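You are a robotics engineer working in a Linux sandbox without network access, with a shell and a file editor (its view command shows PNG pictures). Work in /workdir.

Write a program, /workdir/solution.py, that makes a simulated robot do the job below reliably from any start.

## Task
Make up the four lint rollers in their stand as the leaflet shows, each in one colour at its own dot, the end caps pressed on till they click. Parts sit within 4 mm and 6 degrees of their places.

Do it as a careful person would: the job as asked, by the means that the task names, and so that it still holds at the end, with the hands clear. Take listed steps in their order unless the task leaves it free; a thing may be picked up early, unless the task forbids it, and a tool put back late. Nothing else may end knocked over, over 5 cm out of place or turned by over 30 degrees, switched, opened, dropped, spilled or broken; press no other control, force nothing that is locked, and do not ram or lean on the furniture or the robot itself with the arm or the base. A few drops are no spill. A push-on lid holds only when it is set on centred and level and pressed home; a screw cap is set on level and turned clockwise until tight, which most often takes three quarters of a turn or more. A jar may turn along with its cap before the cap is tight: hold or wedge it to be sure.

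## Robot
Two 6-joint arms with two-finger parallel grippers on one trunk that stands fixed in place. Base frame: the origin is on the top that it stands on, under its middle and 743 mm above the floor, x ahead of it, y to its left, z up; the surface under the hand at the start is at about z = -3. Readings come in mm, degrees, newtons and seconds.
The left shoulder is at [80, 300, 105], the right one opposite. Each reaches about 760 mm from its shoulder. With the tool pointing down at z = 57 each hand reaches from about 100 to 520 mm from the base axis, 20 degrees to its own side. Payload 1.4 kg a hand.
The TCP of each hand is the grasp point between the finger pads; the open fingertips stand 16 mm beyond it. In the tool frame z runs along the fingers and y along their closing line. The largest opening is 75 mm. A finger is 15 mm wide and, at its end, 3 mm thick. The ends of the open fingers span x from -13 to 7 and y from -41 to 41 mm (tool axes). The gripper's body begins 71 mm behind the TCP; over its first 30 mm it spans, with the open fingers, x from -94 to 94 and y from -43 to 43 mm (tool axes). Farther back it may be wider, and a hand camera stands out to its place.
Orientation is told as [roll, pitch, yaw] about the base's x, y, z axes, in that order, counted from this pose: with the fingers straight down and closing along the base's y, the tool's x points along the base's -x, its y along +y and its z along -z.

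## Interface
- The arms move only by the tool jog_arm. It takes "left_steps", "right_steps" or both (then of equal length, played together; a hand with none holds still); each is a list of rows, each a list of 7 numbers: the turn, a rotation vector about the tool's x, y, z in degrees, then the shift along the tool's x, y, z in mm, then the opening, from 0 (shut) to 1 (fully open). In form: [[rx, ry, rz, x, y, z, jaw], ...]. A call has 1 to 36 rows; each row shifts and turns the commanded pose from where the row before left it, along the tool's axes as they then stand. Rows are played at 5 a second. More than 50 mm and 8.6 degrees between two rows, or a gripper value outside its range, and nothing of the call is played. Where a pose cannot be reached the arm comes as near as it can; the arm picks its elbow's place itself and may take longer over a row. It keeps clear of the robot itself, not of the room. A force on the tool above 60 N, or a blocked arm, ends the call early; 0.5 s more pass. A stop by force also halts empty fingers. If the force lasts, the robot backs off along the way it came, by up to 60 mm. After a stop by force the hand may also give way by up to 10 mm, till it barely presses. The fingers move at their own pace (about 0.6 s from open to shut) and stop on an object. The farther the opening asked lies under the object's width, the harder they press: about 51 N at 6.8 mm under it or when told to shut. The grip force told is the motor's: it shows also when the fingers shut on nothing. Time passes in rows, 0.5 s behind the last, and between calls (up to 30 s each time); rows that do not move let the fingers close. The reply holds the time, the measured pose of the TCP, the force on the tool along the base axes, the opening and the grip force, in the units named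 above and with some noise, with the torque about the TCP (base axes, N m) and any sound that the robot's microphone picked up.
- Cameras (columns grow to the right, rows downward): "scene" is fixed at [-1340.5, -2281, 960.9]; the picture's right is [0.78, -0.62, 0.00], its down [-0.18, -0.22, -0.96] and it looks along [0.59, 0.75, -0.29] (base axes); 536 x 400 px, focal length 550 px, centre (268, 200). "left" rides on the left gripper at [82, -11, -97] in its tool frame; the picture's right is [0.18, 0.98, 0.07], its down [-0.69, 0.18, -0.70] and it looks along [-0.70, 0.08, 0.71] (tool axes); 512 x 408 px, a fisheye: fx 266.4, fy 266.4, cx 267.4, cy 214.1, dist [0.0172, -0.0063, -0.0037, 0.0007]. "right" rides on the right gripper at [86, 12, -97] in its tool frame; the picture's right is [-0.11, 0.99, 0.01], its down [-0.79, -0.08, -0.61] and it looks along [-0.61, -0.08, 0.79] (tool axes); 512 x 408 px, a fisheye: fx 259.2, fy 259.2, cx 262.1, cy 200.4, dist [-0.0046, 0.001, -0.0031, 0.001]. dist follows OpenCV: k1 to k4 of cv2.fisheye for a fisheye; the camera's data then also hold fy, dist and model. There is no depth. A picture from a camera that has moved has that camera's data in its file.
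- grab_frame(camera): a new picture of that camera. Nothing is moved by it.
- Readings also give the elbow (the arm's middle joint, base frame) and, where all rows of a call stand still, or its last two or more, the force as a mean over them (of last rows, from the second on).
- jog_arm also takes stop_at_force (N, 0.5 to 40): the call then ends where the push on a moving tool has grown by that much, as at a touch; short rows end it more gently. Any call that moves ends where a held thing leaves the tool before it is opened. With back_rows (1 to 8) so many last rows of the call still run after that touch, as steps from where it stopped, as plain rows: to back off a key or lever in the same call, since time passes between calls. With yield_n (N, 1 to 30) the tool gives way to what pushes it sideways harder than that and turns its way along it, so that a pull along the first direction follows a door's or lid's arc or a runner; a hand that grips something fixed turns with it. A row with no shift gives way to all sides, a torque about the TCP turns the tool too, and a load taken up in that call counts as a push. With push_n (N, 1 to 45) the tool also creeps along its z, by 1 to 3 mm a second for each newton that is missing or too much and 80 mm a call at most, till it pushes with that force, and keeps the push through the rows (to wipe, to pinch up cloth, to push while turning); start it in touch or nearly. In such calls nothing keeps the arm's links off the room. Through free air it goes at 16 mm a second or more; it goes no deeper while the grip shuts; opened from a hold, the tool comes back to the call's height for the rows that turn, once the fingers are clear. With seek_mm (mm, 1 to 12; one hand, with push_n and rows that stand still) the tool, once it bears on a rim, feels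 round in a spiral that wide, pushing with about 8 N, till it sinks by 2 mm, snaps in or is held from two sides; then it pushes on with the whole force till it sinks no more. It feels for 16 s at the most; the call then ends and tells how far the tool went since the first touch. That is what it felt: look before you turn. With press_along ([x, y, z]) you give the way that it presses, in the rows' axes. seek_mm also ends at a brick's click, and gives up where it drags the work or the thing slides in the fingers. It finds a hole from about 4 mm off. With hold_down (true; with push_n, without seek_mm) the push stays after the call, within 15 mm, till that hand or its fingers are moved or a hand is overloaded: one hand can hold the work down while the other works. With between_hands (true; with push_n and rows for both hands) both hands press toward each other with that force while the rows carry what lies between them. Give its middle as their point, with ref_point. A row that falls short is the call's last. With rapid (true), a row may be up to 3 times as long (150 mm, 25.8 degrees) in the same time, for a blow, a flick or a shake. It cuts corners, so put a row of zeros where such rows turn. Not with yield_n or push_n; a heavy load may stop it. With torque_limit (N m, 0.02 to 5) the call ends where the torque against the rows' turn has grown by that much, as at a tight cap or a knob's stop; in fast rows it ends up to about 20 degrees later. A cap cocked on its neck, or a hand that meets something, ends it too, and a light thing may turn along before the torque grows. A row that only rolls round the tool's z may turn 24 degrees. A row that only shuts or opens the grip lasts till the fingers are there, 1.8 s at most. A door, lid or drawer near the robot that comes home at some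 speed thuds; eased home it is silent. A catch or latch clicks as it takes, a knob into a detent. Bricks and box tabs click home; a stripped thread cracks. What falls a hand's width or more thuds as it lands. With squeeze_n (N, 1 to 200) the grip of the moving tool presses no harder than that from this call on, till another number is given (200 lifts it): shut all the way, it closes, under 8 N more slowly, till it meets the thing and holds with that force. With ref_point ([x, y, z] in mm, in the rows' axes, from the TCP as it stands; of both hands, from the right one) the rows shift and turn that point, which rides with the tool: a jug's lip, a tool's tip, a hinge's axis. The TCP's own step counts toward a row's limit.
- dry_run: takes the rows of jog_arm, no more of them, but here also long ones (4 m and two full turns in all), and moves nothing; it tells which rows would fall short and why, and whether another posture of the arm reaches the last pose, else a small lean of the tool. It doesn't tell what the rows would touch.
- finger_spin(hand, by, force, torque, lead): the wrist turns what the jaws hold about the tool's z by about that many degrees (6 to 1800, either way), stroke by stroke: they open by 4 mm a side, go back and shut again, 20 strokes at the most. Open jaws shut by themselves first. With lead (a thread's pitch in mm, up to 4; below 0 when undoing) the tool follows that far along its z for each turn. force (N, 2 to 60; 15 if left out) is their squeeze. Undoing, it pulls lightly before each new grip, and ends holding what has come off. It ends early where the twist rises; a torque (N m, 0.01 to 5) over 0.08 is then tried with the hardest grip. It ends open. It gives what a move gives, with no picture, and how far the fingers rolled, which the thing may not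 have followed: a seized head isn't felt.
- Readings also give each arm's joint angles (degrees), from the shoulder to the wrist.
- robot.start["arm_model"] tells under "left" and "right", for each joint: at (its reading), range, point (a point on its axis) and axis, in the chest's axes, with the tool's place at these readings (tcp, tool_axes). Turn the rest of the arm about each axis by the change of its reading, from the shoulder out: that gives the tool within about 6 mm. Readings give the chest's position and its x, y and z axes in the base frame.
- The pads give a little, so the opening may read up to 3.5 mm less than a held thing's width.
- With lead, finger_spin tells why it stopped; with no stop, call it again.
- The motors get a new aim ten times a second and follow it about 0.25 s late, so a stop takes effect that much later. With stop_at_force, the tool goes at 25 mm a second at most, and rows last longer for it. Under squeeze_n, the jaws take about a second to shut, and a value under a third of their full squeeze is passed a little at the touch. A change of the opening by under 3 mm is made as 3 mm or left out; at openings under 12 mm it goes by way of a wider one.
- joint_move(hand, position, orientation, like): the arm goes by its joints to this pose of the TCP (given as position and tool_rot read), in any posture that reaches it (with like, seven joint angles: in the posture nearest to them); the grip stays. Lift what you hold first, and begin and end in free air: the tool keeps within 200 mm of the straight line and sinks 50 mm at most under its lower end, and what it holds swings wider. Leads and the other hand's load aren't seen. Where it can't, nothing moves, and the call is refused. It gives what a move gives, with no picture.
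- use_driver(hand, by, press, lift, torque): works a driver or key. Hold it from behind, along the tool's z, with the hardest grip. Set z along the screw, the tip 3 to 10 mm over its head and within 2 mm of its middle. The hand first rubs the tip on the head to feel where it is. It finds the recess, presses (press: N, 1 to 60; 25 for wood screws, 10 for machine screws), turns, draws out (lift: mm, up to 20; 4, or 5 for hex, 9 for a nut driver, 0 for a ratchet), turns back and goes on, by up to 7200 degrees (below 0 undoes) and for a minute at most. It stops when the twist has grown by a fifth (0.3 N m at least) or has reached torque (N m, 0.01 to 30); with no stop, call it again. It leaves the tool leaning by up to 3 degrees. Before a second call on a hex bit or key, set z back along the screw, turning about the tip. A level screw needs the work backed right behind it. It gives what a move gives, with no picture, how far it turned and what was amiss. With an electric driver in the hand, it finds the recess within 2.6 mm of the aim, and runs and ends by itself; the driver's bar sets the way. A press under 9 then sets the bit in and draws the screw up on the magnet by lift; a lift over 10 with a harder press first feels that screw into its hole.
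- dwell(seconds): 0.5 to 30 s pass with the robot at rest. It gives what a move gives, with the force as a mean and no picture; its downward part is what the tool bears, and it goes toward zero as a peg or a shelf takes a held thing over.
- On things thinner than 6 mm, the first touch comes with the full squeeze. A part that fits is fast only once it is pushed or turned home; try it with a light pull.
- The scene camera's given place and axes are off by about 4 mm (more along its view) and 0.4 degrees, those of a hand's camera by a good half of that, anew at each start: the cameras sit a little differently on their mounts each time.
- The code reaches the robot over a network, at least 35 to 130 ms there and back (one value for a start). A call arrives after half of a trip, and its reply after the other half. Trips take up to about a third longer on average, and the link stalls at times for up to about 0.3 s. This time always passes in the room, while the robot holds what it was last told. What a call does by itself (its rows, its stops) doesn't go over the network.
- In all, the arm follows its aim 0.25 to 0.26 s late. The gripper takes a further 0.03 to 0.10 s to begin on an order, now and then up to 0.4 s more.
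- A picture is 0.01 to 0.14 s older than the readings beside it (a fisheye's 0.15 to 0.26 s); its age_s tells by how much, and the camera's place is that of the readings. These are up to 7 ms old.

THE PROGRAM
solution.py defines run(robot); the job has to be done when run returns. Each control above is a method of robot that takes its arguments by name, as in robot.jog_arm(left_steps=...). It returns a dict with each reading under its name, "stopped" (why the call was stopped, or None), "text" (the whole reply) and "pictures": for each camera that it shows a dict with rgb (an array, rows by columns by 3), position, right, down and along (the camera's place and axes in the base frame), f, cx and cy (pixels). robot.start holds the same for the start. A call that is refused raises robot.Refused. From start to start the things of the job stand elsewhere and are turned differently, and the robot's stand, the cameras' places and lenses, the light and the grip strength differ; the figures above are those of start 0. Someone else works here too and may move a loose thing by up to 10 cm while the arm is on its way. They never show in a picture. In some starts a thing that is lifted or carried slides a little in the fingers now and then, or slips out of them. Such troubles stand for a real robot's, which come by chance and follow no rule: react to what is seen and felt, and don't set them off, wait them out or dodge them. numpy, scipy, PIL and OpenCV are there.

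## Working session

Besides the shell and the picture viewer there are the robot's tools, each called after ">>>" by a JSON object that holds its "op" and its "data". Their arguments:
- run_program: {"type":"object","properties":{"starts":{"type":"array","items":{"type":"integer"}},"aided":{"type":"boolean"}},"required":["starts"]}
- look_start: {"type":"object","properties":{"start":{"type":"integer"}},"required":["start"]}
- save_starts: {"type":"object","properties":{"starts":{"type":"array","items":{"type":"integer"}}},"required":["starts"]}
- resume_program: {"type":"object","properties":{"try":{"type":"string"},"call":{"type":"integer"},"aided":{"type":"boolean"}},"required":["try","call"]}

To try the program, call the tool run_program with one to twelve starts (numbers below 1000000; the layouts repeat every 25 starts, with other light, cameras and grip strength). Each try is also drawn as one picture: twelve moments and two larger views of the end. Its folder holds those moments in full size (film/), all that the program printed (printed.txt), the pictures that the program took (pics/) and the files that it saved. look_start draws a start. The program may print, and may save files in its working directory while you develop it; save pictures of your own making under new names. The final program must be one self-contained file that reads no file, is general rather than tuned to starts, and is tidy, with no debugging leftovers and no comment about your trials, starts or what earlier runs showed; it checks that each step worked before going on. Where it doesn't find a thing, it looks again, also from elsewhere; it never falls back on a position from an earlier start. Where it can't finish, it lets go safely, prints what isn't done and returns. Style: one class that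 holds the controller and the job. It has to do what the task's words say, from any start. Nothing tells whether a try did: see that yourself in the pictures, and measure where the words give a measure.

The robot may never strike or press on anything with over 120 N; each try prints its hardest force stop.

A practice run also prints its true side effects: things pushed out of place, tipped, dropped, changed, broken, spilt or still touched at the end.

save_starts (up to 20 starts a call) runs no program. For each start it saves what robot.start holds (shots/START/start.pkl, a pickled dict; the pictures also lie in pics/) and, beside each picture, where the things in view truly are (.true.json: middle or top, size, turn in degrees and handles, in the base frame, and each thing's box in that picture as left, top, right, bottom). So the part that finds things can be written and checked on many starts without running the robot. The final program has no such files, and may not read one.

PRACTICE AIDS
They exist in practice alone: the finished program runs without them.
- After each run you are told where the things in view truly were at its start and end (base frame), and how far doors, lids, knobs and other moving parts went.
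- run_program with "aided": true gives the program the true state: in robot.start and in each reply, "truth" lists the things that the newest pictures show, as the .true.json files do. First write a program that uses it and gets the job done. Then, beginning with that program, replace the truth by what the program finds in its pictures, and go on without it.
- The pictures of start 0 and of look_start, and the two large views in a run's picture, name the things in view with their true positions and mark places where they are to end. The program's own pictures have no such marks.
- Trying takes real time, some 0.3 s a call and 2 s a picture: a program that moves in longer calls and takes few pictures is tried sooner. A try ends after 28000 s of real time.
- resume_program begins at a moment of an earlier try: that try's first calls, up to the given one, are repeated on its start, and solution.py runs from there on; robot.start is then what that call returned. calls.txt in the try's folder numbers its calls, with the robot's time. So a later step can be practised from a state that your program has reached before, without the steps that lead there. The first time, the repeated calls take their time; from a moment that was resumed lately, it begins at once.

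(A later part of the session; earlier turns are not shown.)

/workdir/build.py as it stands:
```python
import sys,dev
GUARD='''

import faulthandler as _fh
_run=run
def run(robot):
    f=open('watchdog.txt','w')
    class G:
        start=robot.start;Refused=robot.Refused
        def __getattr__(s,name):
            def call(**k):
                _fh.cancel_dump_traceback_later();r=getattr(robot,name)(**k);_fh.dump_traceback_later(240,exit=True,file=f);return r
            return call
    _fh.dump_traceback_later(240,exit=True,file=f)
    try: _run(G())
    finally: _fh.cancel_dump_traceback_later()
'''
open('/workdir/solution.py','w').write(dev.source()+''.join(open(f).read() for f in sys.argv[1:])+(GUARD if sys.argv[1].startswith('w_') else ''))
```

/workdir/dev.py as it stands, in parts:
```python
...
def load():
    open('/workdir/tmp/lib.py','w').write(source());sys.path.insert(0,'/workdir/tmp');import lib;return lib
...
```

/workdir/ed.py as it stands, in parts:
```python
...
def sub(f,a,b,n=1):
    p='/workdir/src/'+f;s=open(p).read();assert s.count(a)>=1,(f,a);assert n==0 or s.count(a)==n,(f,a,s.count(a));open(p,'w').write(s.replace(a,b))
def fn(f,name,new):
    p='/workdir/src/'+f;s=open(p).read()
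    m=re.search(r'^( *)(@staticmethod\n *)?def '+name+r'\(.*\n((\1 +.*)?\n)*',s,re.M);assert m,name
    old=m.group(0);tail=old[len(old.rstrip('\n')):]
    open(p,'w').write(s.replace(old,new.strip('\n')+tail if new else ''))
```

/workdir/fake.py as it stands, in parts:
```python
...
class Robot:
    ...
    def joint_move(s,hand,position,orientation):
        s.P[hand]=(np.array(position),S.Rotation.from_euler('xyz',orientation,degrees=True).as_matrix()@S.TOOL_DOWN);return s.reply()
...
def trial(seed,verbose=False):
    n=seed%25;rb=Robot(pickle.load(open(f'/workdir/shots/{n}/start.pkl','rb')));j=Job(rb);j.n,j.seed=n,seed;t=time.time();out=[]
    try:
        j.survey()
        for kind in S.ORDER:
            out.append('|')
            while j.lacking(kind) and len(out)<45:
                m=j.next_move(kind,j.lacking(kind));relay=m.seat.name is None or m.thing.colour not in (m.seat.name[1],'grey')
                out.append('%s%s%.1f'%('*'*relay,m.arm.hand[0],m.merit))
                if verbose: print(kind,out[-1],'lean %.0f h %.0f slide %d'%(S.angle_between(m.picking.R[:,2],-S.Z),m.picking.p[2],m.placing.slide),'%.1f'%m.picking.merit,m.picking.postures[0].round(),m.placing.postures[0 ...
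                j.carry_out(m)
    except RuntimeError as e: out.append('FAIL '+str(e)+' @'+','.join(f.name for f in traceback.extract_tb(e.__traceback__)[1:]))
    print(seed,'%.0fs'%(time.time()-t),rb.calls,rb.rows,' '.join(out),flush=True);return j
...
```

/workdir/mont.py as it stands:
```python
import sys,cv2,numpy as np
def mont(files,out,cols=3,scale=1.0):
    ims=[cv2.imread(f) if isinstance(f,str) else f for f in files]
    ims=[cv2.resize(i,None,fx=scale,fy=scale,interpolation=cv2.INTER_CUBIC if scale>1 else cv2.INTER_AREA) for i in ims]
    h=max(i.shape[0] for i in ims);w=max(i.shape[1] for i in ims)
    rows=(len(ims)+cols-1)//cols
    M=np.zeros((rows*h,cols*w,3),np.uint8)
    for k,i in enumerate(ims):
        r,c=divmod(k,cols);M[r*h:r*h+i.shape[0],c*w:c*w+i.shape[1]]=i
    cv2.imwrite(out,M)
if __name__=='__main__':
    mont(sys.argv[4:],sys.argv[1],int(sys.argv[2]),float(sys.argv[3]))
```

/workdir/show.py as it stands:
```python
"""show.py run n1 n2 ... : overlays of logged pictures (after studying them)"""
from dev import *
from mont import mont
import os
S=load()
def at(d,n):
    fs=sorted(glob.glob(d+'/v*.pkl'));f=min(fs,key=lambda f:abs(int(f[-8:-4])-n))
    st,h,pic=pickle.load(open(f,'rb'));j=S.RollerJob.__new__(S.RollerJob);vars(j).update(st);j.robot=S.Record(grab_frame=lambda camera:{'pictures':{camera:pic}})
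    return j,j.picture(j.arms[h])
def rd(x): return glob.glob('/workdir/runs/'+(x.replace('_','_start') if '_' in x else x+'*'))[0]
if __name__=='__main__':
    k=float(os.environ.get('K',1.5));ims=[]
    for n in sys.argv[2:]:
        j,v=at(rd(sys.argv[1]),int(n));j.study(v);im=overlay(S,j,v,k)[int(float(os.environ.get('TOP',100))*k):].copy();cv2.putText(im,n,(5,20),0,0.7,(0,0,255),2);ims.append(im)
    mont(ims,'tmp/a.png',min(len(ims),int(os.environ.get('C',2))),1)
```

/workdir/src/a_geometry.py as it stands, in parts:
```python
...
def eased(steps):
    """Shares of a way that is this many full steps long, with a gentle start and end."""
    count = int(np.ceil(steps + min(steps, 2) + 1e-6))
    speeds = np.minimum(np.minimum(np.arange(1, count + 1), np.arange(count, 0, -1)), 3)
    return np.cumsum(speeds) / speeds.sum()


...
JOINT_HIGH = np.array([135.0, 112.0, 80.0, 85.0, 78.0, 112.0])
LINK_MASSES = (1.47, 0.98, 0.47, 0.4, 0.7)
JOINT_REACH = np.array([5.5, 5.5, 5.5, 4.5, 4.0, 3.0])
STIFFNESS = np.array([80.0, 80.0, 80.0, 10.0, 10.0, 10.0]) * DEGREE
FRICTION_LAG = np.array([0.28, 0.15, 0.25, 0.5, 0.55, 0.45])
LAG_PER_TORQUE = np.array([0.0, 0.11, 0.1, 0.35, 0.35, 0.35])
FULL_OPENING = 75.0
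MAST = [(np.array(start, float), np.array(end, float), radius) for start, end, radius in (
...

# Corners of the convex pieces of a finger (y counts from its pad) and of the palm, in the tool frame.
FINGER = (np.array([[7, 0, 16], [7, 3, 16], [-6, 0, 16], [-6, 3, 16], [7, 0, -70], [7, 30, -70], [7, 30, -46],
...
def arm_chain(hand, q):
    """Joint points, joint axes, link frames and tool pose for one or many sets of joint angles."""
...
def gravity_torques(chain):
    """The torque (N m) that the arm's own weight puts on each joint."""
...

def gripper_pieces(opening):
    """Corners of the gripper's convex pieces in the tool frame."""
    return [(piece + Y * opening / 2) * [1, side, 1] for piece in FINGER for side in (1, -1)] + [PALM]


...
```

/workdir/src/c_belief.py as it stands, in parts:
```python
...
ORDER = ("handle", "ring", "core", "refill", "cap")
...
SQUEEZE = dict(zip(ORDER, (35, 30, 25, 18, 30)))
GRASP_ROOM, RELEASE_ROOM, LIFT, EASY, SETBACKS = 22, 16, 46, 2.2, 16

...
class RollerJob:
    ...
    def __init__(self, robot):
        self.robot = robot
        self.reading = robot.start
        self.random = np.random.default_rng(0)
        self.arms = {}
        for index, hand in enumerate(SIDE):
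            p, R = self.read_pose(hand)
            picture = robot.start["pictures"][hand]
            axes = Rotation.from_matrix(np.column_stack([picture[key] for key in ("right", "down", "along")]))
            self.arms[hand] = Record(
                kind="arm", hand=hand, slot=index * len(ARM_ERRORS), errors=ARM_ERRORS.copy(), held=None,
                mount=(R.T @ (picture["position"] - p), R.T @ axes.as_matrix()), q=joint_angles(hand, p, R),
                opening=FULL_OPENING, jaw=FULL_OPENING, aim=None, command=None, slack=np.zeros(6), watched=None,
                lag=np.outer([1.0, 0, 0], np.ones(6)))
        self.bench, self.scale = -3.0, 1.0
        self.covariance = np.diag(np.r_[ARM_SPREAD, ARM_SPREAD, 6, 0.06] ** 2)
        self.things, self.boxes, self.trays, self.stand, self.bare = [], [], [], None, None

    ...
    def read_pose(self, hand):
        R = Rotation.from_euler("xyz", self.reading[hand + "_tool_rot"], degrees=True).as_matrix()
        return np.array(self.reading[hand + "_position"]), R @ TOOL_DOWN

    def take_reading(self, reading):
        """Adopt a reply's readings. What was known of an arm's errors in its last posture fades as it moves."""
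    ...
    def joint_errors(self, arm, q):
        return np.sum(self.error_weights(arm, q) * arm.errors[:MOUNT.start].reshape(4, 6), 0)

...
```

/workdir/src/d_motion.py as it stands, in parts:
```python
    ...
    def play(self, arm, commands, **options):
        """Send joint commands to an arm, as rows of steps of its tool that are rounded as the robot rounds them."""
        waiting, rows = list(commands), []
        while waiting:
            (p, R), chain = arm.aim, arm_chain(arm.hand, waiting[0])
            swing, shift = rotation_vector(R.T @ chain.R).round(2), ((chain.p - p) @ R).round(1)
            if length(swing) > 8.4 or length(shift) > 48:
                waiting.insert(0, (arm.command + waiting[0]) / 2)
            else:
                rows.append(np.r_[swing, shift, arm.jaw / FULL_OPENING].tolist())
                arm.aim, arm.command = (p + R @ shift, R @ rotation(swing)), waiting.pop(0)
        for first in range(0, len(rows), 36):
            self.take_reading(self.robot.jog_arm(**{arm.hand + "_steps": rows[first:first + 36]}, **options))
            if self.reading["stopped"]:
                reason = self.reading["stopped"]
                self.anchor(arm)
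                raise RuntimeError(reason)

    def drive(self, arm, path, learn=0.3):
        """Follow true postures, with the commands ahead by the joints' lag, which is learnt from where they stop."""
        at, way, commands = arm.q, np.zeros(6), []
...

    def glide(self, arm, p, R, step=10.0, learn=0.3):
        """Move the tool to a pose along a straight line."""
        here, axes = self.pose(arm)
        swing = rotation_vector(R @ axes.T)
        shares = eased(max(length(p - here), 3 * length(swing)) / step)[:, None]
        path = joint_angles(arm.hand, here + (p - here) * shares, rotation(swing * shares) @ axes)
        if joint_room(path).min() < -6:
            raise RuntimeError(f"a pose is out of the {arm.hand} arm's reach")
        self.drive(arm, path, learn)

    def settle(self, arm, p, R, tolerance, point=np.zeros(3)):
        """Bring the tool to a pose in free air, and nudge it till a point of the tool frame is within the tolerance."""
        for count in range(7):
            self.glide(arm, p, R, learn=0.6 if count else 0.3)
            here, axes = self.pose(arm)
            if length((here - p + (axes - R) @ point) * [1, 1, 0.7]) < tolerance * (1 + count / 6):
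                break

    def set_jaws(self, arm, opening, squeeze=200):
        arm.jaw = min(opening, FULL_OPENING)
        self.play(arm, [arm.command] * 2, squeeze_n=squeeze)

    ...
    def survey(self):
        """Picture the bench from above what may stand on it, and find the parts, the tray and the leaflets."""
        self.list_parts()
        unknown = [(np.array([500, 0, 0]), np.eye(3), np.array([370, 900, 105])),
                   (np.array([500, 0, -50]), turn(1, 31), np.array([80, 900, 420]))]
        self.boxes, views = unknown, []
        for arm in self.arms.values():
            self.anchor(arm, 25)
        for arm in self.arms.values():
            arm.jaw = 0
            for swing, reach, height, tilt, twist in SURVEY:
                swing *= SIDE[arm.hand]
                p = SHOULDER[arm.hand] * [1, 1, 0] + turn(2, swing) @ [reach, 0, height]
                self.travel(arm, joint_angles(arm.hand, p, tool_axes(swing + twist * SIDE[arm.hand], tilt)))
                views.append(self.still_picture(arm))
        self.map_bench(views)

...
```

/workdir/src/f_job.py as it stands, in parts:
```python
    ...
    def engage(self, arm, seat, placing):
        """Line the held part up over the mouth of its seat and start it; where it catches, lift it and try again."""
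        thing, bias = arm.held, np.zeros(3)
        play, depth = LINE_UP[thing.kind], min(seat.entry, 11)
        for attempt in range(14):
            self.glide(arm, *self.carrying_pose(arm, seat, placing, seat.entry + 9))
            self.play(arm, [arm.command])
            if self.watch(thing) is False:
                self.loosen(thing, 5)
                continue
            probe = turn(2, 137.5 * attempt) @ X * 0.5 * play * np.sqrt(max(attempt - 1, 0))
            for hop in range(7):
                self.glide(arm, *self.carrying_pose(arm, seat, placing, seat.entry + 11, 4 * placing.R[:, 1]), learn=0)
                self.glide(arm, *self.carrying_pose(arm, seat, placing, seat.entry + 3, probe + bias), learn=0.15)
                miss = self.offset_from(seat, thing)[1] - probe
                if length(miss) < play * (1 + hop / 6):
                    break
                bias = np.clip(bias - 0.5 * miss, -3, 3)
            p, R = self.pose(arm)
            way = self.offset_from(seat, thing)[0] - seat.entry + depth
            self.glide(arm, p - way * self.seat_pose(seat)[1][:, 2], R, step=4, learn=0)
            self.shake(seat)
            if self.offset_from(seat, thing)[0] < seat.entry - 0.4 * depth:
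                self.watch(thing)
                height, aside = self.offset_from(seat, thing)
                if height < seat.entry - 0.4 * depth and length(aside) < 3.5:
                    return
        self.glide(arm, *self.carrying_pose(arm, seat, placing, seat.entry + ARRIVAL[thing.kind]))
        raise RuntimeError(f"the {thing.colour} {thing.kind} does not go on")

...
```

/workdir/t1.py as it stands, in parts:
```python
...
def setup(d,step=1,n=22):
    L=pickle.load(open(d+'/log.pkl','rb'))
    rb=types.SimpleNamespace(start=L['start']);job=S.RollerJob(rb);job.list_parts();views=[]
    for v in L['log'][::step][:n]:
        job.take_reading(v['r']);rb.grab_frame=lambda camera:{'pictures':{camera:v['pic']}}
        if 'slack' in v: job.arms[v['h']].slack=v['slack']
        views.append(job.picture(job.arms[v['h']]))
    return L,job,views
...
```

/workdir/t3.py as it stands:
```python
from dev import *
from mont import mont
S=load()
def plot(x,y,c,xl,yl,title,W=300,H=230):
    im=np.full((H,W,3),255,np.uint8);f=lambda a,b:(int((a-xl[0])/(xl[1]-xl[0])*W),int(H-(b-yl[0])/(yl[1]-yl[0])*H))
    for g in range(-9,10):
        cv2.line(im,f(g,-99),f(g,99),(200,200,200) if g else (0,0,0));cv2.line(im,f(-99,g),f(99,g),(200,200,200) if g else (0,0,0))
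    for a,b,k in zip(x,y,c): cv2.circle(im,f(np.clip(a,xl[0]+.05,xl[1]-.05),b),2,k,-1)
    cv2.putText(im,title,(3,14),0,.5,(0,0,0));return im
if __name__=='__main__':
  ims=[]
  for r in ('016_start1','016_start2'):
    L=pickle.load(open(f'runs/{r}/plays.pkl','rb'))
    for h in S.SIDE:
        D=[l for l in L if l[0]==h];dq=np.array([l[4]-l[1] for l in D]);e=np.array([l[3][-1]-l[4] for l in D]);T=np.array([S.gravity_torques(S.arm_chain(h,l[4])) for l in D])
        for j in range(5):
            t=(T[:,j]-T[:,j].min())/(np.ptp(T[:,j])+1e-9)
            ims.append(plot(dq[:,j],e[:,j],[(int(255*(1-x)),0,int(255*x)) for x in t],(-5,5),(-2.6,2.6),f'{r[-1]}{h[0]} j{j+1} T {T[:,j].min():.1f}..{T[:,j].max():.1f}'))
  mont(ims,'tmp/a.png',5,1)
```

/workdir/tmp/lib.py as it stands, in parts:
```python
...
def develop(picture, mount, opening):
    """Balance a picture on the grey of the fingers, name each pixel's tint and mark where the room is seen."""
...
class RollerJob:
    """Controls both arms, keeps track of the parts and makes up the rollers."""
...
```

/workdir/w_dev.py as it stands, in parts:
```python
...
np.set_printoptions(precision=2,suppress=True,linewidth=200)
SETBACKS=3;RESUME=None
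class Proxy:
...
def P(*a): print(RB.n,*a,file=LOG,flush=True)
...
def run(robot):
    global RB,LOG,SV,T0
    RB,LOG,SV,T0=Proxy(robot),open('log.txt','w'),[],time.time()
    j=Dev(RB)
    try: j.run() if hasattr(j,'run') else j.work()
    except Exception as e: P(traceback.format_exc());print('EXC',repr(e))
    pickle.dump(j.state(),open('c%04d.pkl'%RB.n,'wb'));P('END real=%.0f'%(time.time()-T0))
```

```bash
cd /workdir && export OMP_NUM_THREADS=1 && python - <<'EOF'
from ed import *
sub('a_geometry.py','''FRICTION_LAG = np.array([0.28, 0.15, 0.25, 0.5, 0.55, 0.45])
LAG_PER_TORQUE = np.array([0.0, 0.11, 0.1, 0.35, 0.35, 0.35])
''','')
sub('a_geometry.py','''LINK_MASSES =''','''JOINT_STOPS = np.array([[-146.0, -87.0, -87.0, -87.0, -87.0, -117.0], [146.0, 117.0, 84.0, 87.0, 87.0, 117.0]])
LINK_MASSES =''')
sub('a_geometry.py','''# Corners of the convex pieces''','''# How far each joint stops short of its command: by friction, by friction for each N m, by sag for each N m, and anyway.
LAG = np.array([[0.32, 0, 0, 0], [0.17, 0.125, 0, -0.1], [0.15, 0.125, 0, -0.1], [0.55, 0.37, 0, -0.05],
                [0.5, 0.5, 0, 0], [0.43, 0.2, 0, 0]])
LAG_SPREAD = np.array([[0.08, 0, 0, 0.03]] + 2 * [[0.08, 0.03, 0.03, 0.08]] + 3 * [[0.12, 0.15, 0.12, 0.06]])

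# Corners of the convex pieces''')
sub('c_belief.py','''lag=np.outer([1.0, 0, 0], np.ones(6)))''','''lag=LAG.copy(), lag_covariance=LAG_SPREAD[:, None] ** 2 * np.eye(4))''')
sub('c_belief.py','''GRASP_ROOM, RELEASE''','''WEIGHT = dict(zip(ORDER, (0.3, 0.12, 0.3, 0.3, 0.12)))
GRASP_ROOM, RELEASE''')
fn('d_motion.py','anchor','''
    def anchor(self, arm):
        """Command an arm to where it is, so that its commanded pose is known."""
        arm.aim, arm.command = self.read_pose(arm.hand), arm.q
        try:
            self.take_reading(self.robot.joint_move(hand=arm.hand, position=self.reading[arm.hand + "_position"],
                                                    orientation=self.reading[arm.hand + "_tool_rot"]))
        except self.robot.Refused:
            arm.lag_covariance[:, 3, 3] += 0.5
''')
sub('d_motion.py','''waiting, rows = list(commands), []''','''waiting, rows = list(np.clip(commands, *JOINT_STOPS)), []''')
sub('d_motion.py','''                raise RuntimeError(reason)
''','''                raise RuntimeError(reason)
        if "out of reach" in self.reading["text"]:
            self.anchor(arm)
''')
fn('d_motion.py','drive','''
    def drive(self, arm, path, free=True):
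        """Follow true postures, with the commands ahead by the joints' lag, which is learnt in free air."""
        start, at, way, commands = arm.q, arm.q, np.zeros(6), []
        for posture in path:
            goal = posture - self.joint_errors(arm, posture)
            turned = (np.abs(goal - at) > 0.08) & (np.sign(goal - at) != way)
            start, way = np.where(turned, at, start), np.where(turned, np.sign(goal - at), way)
            at = np.where(way * (goal - at) > 0, goal, at)
            chain = arm_chain(arm.hand, at)
            torques = gravity_torques(chain)
            causes = np.column_stack([way, way * np.abs(torques), torques, np.ones(6)])
            payload = WEIGHT[arm.held.kind] if arm.held else 0
            commands.append(at + np.sum(arm.lag * causes, 1) + deflection(chain, chain.p, Z * payload))
        self.play(arm, commands + commands[-1:])
        if free:
            spread = np.einsum("jab,jb->ja", arm.lag_covariance, causes)
            telling = (np.abs(at - start) > 0.4) & (np.abs(at - arm.q) < 1.2) & (arm.command == commands[-1])
            gain = spread * (telling / (np.sum(spread * causes, 1) + 0.2 ** 2))[:, None]
            arm.lag += gain * (at - arm.q)[:, None]
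            arm.lag_covariance += (0.04 * LAG_SPREAD[:, None]) ** 2 * np.eye(4) - gain[:, :, None] * spread[:, None]
''')
sub('a_geometry.py','''def gripper_pieces(opening):''','''def deflection(chain, point, force):
    """How far the commands have to lead the joints for the hand to push with a force at a point."""
    return np.cross(chain.axes, point - chain.points) @ force / 1000 / STIFFNESS


def gripper_pieces(opening):''')
sub('d_motion.py','step=10.0, learn=0.3)','step=10.0, free=True)')
sub('d_motion.py','self.drive(arm, path, learn)','self.drive(arm, path, free)')
sub('d_motion.py','self.glide(arm, p, R, learn=0.6 if count else 0.3)','self.glide(arm, p, R)')
sub('d_motion.py','''            self.anchor(arm, 25)
''','''            self.anchor(arm)
            self.drive(arm, self.posture(arm) - eased(1)[:, None] * [0, 3, 3, 0, 0, 0])
''')
sub('f_job.py',', 4 * placing.R[:, 1]), learn=0)',', 4 * placing.R[:, 1]))')
sub('f_job.py',', learn=0.15)',')')
sub('f_job.py','learn=0)','free=False)',0)
s=open('w_dev.py').read()
s=s.replace("    def set_jaws(s","""    def drive(s,arm,path,free=True):
        q0=arm.q.copy();super().drive(arm,path,free);DR.append((RB.n,arm.hand,arm.held and arm.held.kind,free,q0,path[-1]-s.joint_errors(arm,path[-1]),arm.command.copy(),arm.q.copy()))
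    def set_jaws(s""").replace("SETBACKS=3;","DR=[];SETBACKS=3;").replace("P('END real","pickle.dump(DR,open('drives.pkl','wb'));P('END real")
open('w_dev.py','w').write(s)
EOF
timeout 100 python fake.py 1 | tail -1 && python build.py w_dev.py
```

```text
1 33s 630 3008 | r3.6 r3.6 r3.1 r3.1 | r3.1 l3.2 r3.2 l3.5 | r4.1 l4.1 r4.0 r3.9 | l4.2 l4.1 r4.3 l4.4 | l4.2 l4.5 l4.6 *l2.6 l4.6
```

>>> {"op": "run_program", "data": {"starts": [1], "aided": true}}

```text
start 1: the program ran to its end; ended at 420 s after 317 calls; force stops 0; side effects: none; picture: runs/017_start1/film.png
truly, at the start (base frame, mm): roller stand middle [211.0, -31.0, 20.0], turned 89.0 degrees; orange roller handle middle [286.0, -417.0, 25.0], turned -92.0 degrees; orange guard ring middle [316.0, -201.0, 4.0], turned -111.0 degrees; roller core middle [529.0, 203.0, 51.0], turned 5.0 degrees; sticky refill middle [341.0, 130.0, 51.0], turned 90.0 degrees; blue roller handle middle [291.0, -307.0, 25.0], turned -92.0 degrees; blue guard ring middle [363.0, -31.0, 4.0], turned -93.0 degrees; roller core middle [150.0, 241.0, 51.0], turned -60.0 degrees; sticky refill middle [277.0, 287.0, 51.0], turned 62.0 degrees; green roller handle middle [283.0, -470.0, 25.0], turned -92.0 degrees; green guard ring middle [339.0, 53.0, 4.0], turned -103.0 degrees; roller core middle [322.0, 214.0, 51.0], turned -91.0 degrees; sticky refill middle [391.0, 368.0, 51.0], turned -40.0 degrees; red roller handle middle [288.0, -362.0, 25.0], turned -92.0 degrees; red guard ring middle [343.0, -118.0, 4.0], turned -30.0 degrees; roller core middle [109.0, -55.0, 51.0], turned 135.0 degrees
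truly, at the end (base frame, mm): roller stand middle [211.0, -31.0, 20.0], turned 89.0 degrees; orange roller handle middle [201.0, -154.0, 120.0], turned -38.0 degrees; orange guard ring middle [316.0, -201.0, 4.0], turned -111.0 degrees; roller core middle [529.0, 203.0, 51.0], turned 5.0 degrees; sticky refill middle [341.0, 130.0, 51.0], turned 90.0 degrees; blue roller handle middle [202.0, -72.0, 120.0], turned -48.0 degrees; blue guard ring middle [363.0, -31.0, 4.0], turned -93.0 degrees; roller core middle [150.0, 241.0, 51.0], turned -60.0 degrees; sticky refill middle [277.0, 287.0, 51.0], turned 62.0 degrees; green roller handle middle [204.0, 11.0, 120.0], turned -30.0 degrees; green guard ring middle [339.0, 53.0, 4.0], turned -103.0 degrees; roller core middle [322.0, 214.0, 51.0], turned -91.0 degrees; sticky refill middle [391.0, 368.0, 51.0], turned -40.0 degrees; red roller handle middle [205.0, 93.0, 120.0], turned -7.0 degrees; red guard ring middle [343.0, -118.0, 4.0], turned -30.0 degrees; roller core middle [109.0, -55.0, 51.0], turned 135.0 degrees
Setback: the red handle does not sit in its seat
Setback: the orange ring is not where it was
Setback: the orange ring is not where it was
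Setback: the orange ring is not where it was
Stopped: the orange ring is not where it was
```

```bash
cd /workdir && grep -E 'MOVE|SETB|placed|!!|END|Error' runs/017_start1/log.txt | cut -c1-170
```

```text
78 MOVE t=82 real=64 ohandle right ('handle', 'green') merit 2.4 lean 75 h 117 slide 0 [ 171. -416.   24.] [ 62. -32.  69. -23.  -6.  -2.]
126  placed 2.552266097445293 [-0.25  0.33 -0.  ] tilt 0.2
126 MOVE t=152 real=118 ohandle left ('handle', 'orange') merit 4.1 lean 65 h 71 slide 0 [-41. -10.  13.] [-57.  29.   4.  28.  61.  57.]
161  placed 1.9889093155038522 [-1.17 -0.5  -0.01] tilt 1.0
161 MOVE t=196 real=156 rhandle right ('handle', 'red') merit 3.4 lean 80 h 117 slide 0 [ 174. -362.   25.] [ 64.  -8.  60. -42. -14.  -3.]
195 SETBACK the red handle does not sit in its seat ['carry_out', 'carry_out', 'set_down']
195 MOVE t=240 real=197 ghandle right ('handle', 'green') merit 3.4 lean 75 h 117 slide 0 [ 168. -469.   26.] [ 63. -32.  69. -22.  -5.  -2.]
241  placed 1.9331859502979303 [-0.14 -0.22 -0.  ] tilt 0.2
241 MOVE t=302 real=254 bhandle right ('handle', 'blue') merit 3.1 lean 75 h 117 slide 0 [ 177. -307.   26.] [ 90. -42.  68.   3.  59.  25.]
276  placed 1.9998691155696235 [-0.4  -0.09 -0.  ] tilt 0.1
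276 MOVE t=350 real=301 oring right ('ring', 'orange') merit 2.8 lean 40 h 19 slide 40 [ 313. -208.   -1.] [ 45. -44.  39.  56.  -2.  -2.]
289 SETBACK the orange ring is not where it was ['carry_out', 'carry_out', 'pick_up']
293 MOVE t=384 real=327 oring right ('ring', 'orange') merit 2.8 lean 35 h 19 slide 40 [ 313. -208.   -2.] [ 44. -39.  35.  60.  -3.  -4.]
301 SETBACK the orange ring is not where it was ['carry_out', 'carry_out', 'pick_up']
305 MOVE t=401 real=339 oring right ('ring', 'orange') merit 2.8 lean 35 h 19 slide 40 [ 313. -208.   -2.] [ 44. -40.  35.  60.  -3.  -4.]
315 SETBACK the orange ring is not where it was ['carry_out', 'carry_out', 'pick_up']
317 END real=351
```

```bash
cd /workdir && export OMP_NUM_THREADS=1 && awk '$1>=161 && $1<=195 || $1>=276 && $1<=293' runs/017_start1/log.txt | cut -c1-130; python show.py 017_1 282 288 193 194
```

```text
161   look right seen 11 missed
161     over mouth -30.6 [-1.17 -0.5 ]
161     over mouth -30.6 [-1.17 -0.5 ]
161  placed 1.9889093155038522 [-1.17 -0.5  -0.01] tilt 1.0
161 MOVE t=196 real=156 rhandle right ('handle', 'red') merit 3.4 lean 80 h 117 slide 0 [ 174. -362.   25.] [ 64.  -8.  60. -42. -
165   look right seen 7 missed
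166    glide [ 292.7 -368.    44.4] err [0.7 1.  0.1] F [0.4, 0.4, 1.8]
168   look right seen 7 missed
169    glide [ 290.2 -367.8   30.6] err [ 0.7  0.4 -0.6] F [0.8, -0.2, 1.7]
170  jaws [ 0 35] 9.8 33.4
171    glide [ 290.7 -368.    74.7] err [ 0.1  0.  -1.9] F [0.7, 0.4, -1.5]
173   look right seen 7 missed ('| held', True) [114.63   0.5   24.59] [-0.98  0.   -0.18]
178   look right seen 7 missed ('| held', True) [114.67   0.52  25.04] [-0.98  0.   -0.19]
179    glide [204.5  81.7 167. ] err [ 1.2 -0.9 -0.1] F [0.1, -0.2, 0.6]
181   look right seen 7 missed ('| held', True) [114.79   0.53  25.58] [-0.98  0.   -0.19]
182   look left seen 11 missed ('| held', True) [112.44   1.85  26.63] [-0.98  0.   -0.17]
183    glide [201.8  81.2 167.2] err [ 0.6 -0.1 -2.4] F [2.5, 1.5, 0.6]
184    glide [205.8  80.2 159.2] err [-1.5  0.8 -0.2] F [-1.0, -0.5, 1.9]
184     over mouth 2.8 [-1.54  0.63]
185    glide [201.8  81.2 167.2] err [ 2.4 -1.3 -2.1] F [-0.3, -0.7, -3.3]
186    glide [206.5  79.9 159.3] err [-1.5 -0.1  0.2] F [-0.7, 0.5, 2.0]
186     over mouth 3.2 [-0.84 -0.65]
186     over mouth 3.2 [-0.84 -0.65]
187    glide [205.1  79.8 145.3] err [0.4 1.4 3.5] F [0.5, 0.2, 0.9]
187     over mouth -7.5 [-0.38  1.7 ]
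188   look right seen 7 missed ('| held', True) [113.72   0.66  26.01] [-0.98  0.   -0.17]
189   look left seen 11 missed ('| held', True) [113.64   0.75  25.98] [-0.98  0.01 -0.17]
189     over mouth -8.9 [-0.72  1.03]
189     over mouth -8.9 [-0.72  1.03]
190    glide [205.3  81.4 124. ] err [-0.3  1.   4.8] F [-1.6, -2.2, 3.7]
191  jaws [25.91] 25.7 0.0
192    glide [194.4  34.9 137.2] err [-0.7  1.6  0.7] F [1.0, 3.0, -0.7]
194   look left seen 12 missed
195   look right seen 10 missed
195     over mouth -29.4 [0.01 2.28]
195 SETBACK the red handle does not sit in its seat ['carry_out', 'carry_out', 'set_down']
195 MOVE t=240 real=197 ghandle right ('handle', 'green') merit 3.4 lean 75 h 117 slide 0 [ 168. -469.   26.] [ 63. -32.  69. -22.
276   look right seen 13 missed oring
276     over mouth -30.5 [-0.4  -0.09]
276     over mouth -30.5 [-0.4  -0.09]
276  placed 1.9998691155696235 [-0.4  -0.09 -0.  ] tilt 0.1
276 MOVE t=350 real=301 oring right ('ring', 'orange') merit 2.8 lean 40 h 19 slide 40 [ 313. -208.   -1.] [ 45. -44.  39.  56.  -
285   look right seen 6 missed
286    glide [ 298.5 -210.2   28. ] err [-0.   0.1 -0.1] F [-0.5, 2.1, 1.3]
288   look right seen 5 missed oring
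289    glide [ 275.7 -214.2   55.7] err [-0.2 -0.4 -0.2] F [0.5, -2.0, -1.8]
289 SETBACK the orange ring is not where it was ['carry_out', 'carry_out', 'pick_up']
293   look right seen 9 missed
293 MOVE t=384 real=327 oring right ('ring', 'orange') merit 2.8 lean 35 h 19 slide 40 [ 313. -208.   -2.] [ 44. -39.  35.  60.  -
```

View /workdir/tmp/a.png

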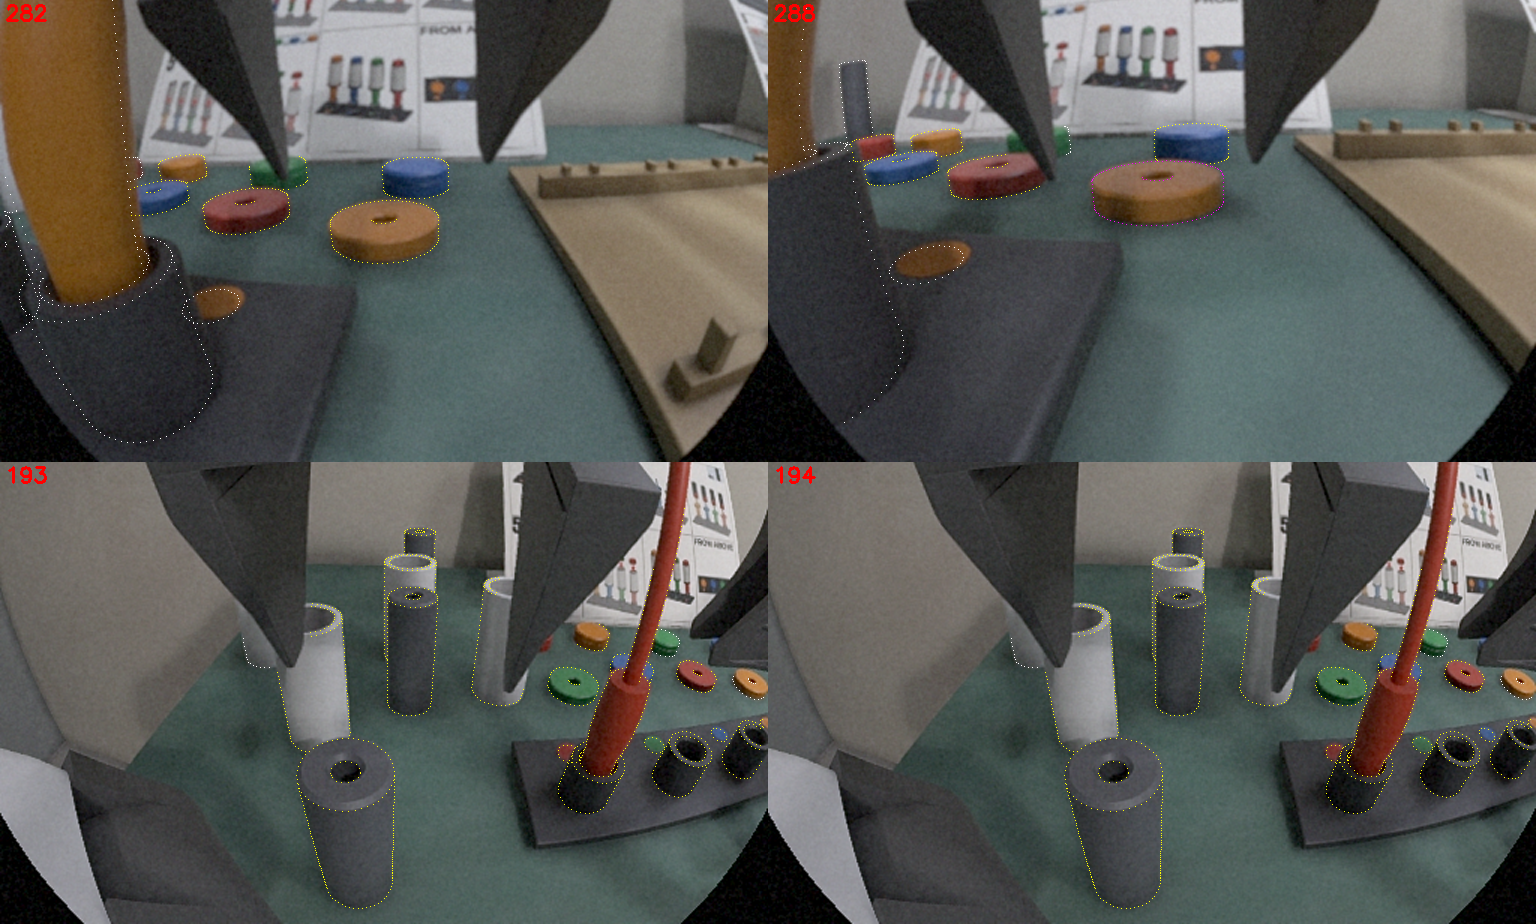

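```bash
cd /workdir && export OMP_NUM_THREADS=1 && ls shots | tr '\n' ' '; cat t1.py; cat > t7.py <<'EOF'
from t3 import *
import json
ims=[]
ns=sorted(int(x.split('/')[-1]) for x in glob.glob('shots/*'))[:20]
for n in ns:
    st=pickle.load(open(f'shots/{n}/start.pkl','rb'));j=S.RollerJob(S.Record(start=st));W=150
    im=np.full((W,W,3),255,np.uint8);acc=np.zeros((W,W,4))
    for h,a in j.arms.items():
        v=S.develop(st['pictures'][h],a.mount,75);sm=cv2.GaussianBlur(v.image,(0,0),1.2);t=np.log(sm+4);w,c=t[...,0]-t[...,1],t[...,2]-t[...,1]
        g=np.hypot(*np.gradient(w))+np.hypot(*np.gradient(c));m=(v.room>0)&(g<0.06)
        x=np.clip((w[m]+1.6)*40,0,W-1).astype(int);y=np.clip((1.4-c[m])*40,0,W-1).astype(int);np.add.at(acc,(y,x),np.c_[sm[m][:,::-1],np.ones(m.sum())])
    ok=acc[...,3]>2;im[ok]=np.clip(acc[ok][:,:3]/acc[ok][:,3:]*1.3,0,255);im=cv2.resize(im,None,fx=2,fy=2,interpolation=0)
    for g in np.arange(-1.5,2.1,.5):
        k=(0,0,0) if abs(g)<.01 else (215,215,215);X=int((g+1.6)*80);Y=int((1.4-g)*80);im[::3,X]=k
        if 0<=Y<300: im[Y,::3]=k
    cv2.putText(im,str(n),(250,20),0,.6,(0,0,0));ims.append(im[:270])
mont(ims,'tmp/a.png',5,1)
EOF
python t7.py
```

```text
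0 1 10 11 12 13 14 15 16 17 18 19 2 4 5 6 7 8 9 from dev import *
from mont import mont
S=load()
def setup(d,step=1,n=22):
    L=pickle.load(open(d+'/log.pkl','rb'))
    rb=types.SimpleNamespace(start=L['start']);job=S.RollerJob(rb);job.list_parts();views=[]
    for v in L['log'][::step][:n]:
        job.take_reading(v['r']);rb.grab_frame=lambda camera:{'pictures':{camera:v['pic']}}
        if 'slack' in v: job.arms[v['h']].slack=v['slack']
        views.append(job.picture(job.arms[v['h']]))
    return L,job,views
if __name__=='__main__':
  for d in sys.argv[1:]:
    t=time.time();L,job,views=setup(d)
    job.map_bench(views);print(d,'%.0fs bench %.1f scale %.3f'%(time.time()-t,job.bench,job.scale),[(x.kind,x.colour) for x in job.things if not x.rest])
    e=np.array([d for n,d in compare(S,job,L['start']['truth'])]);ok=abs(e).max(1)<20
    print('  err mean',e[ok].mean(0),'sd',e[ok].std(0),'missed',[t['centre'] for t,k in zip(L['start']['truth'],ok) if not k])
    print('  boxes',*[np.r_[(b[0]-b[1]@(b[2]*[1,1,1]))[:2],(b[0]-b[1]@(b[2]*[1,-1,1]))[:2]].astype(int) for b in job.boxes])
  mont([overlay(S,job,v,1) for v in job.revisit(views)],'tmp/a.png',5,0.78)
```

View /workdir/tmp/a.png

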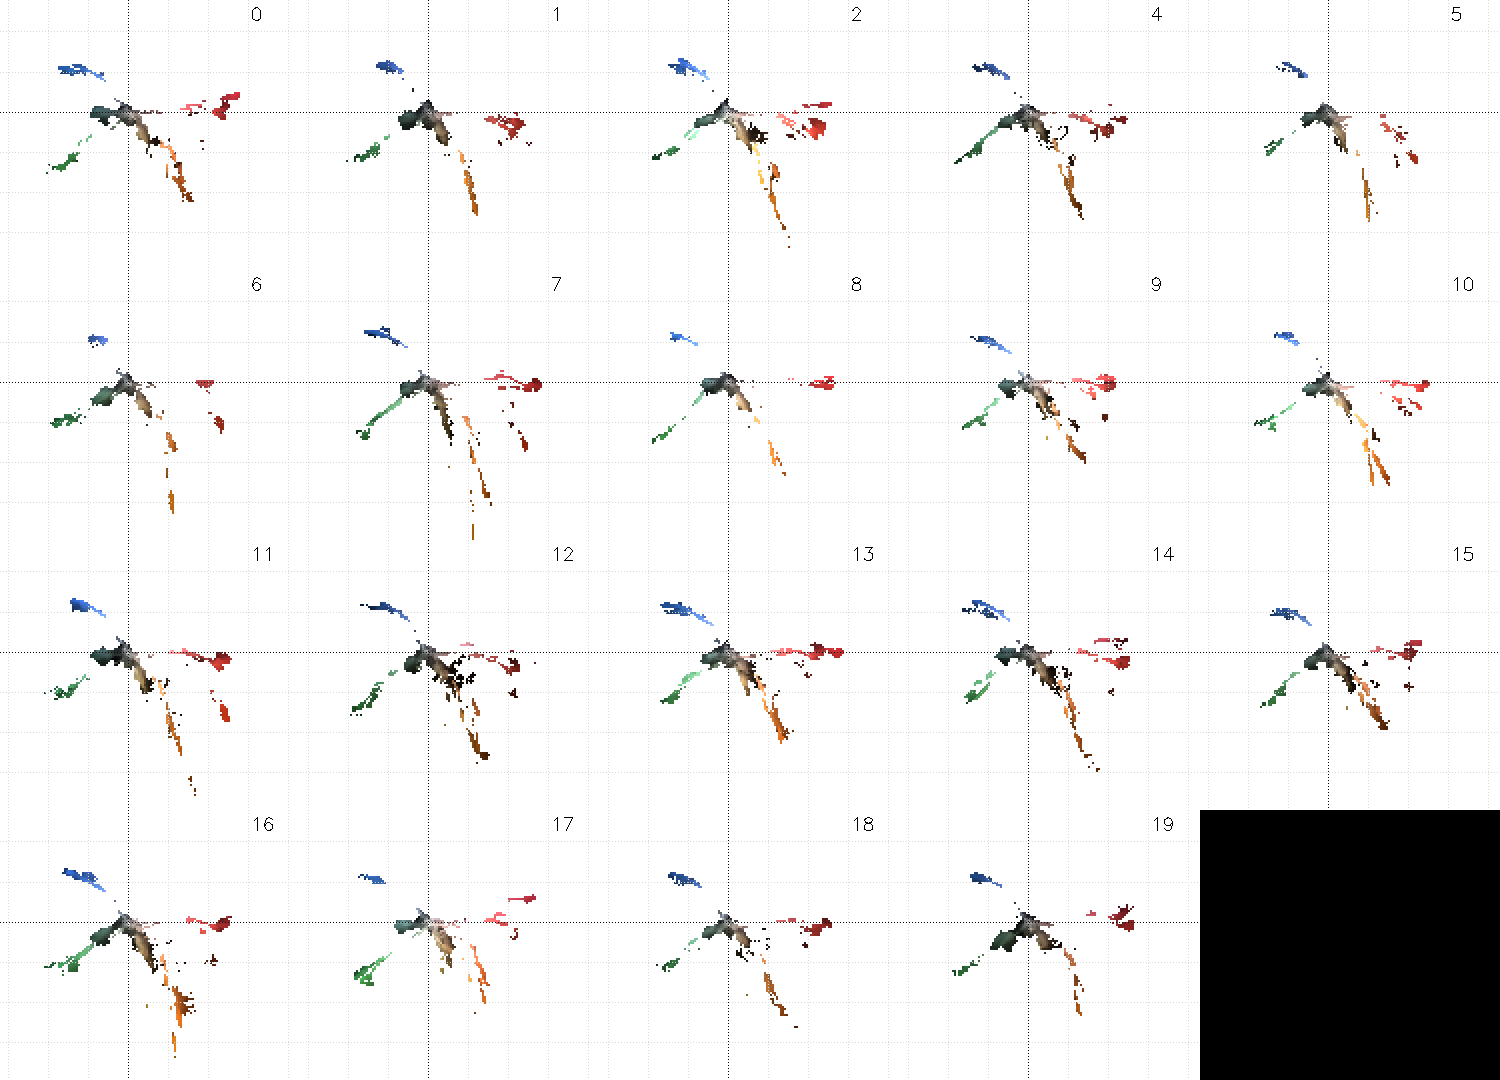

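```bash
cd /workdir && export OMP_NUM_THREADS=1 && cat > t8.py <<'EOF'
from t1 import *
ims=[]
for d,idx in (('009_start0',(8,17)),('009_start4',(8,10)),('017_start1',(8,)),('005_start2',(5,))):
    L,job,views=setup('runs/'+d)
    for i in idx:
        v=views[i];r=np.sqrt(cv2.GaussianBlur(v.image,(0,0),0.9)+3);w,c=r[...,0]-r[...,1],r[...,2]-r[...,1];vi=np.hypot(w,c)
        b=np.median(vi[(v.tints==1)&(v.room>0)])
        pal=np.array([[128,128,128],[80,80,30],[120,160,190],[0,0,255],[0,140,255],[0,255,0],[255,60,0]],np.uint8)
        a=cv2.applyColorMap(np.clip(vi*40,0,255).astype(np.uint8),cv2.COLORMAP_TURBO);print(d,i,b)
        ims+=[x[:300] for x in (np.clip(v.image[...,::-1],0,255).astype(np.uint8),a,pal[v.tints])]
mont(ims,'tmp/a.png',3,0.8)
EOF
timeout 200 python t8.py
```

```text
009_start0 8 1.1515914
009_start0 17 1.3323306
009_start4 8 1.1114793
009_start4 10 1.1870117
017_start1 8 1.018026
005_start2 5 1.1765968
```

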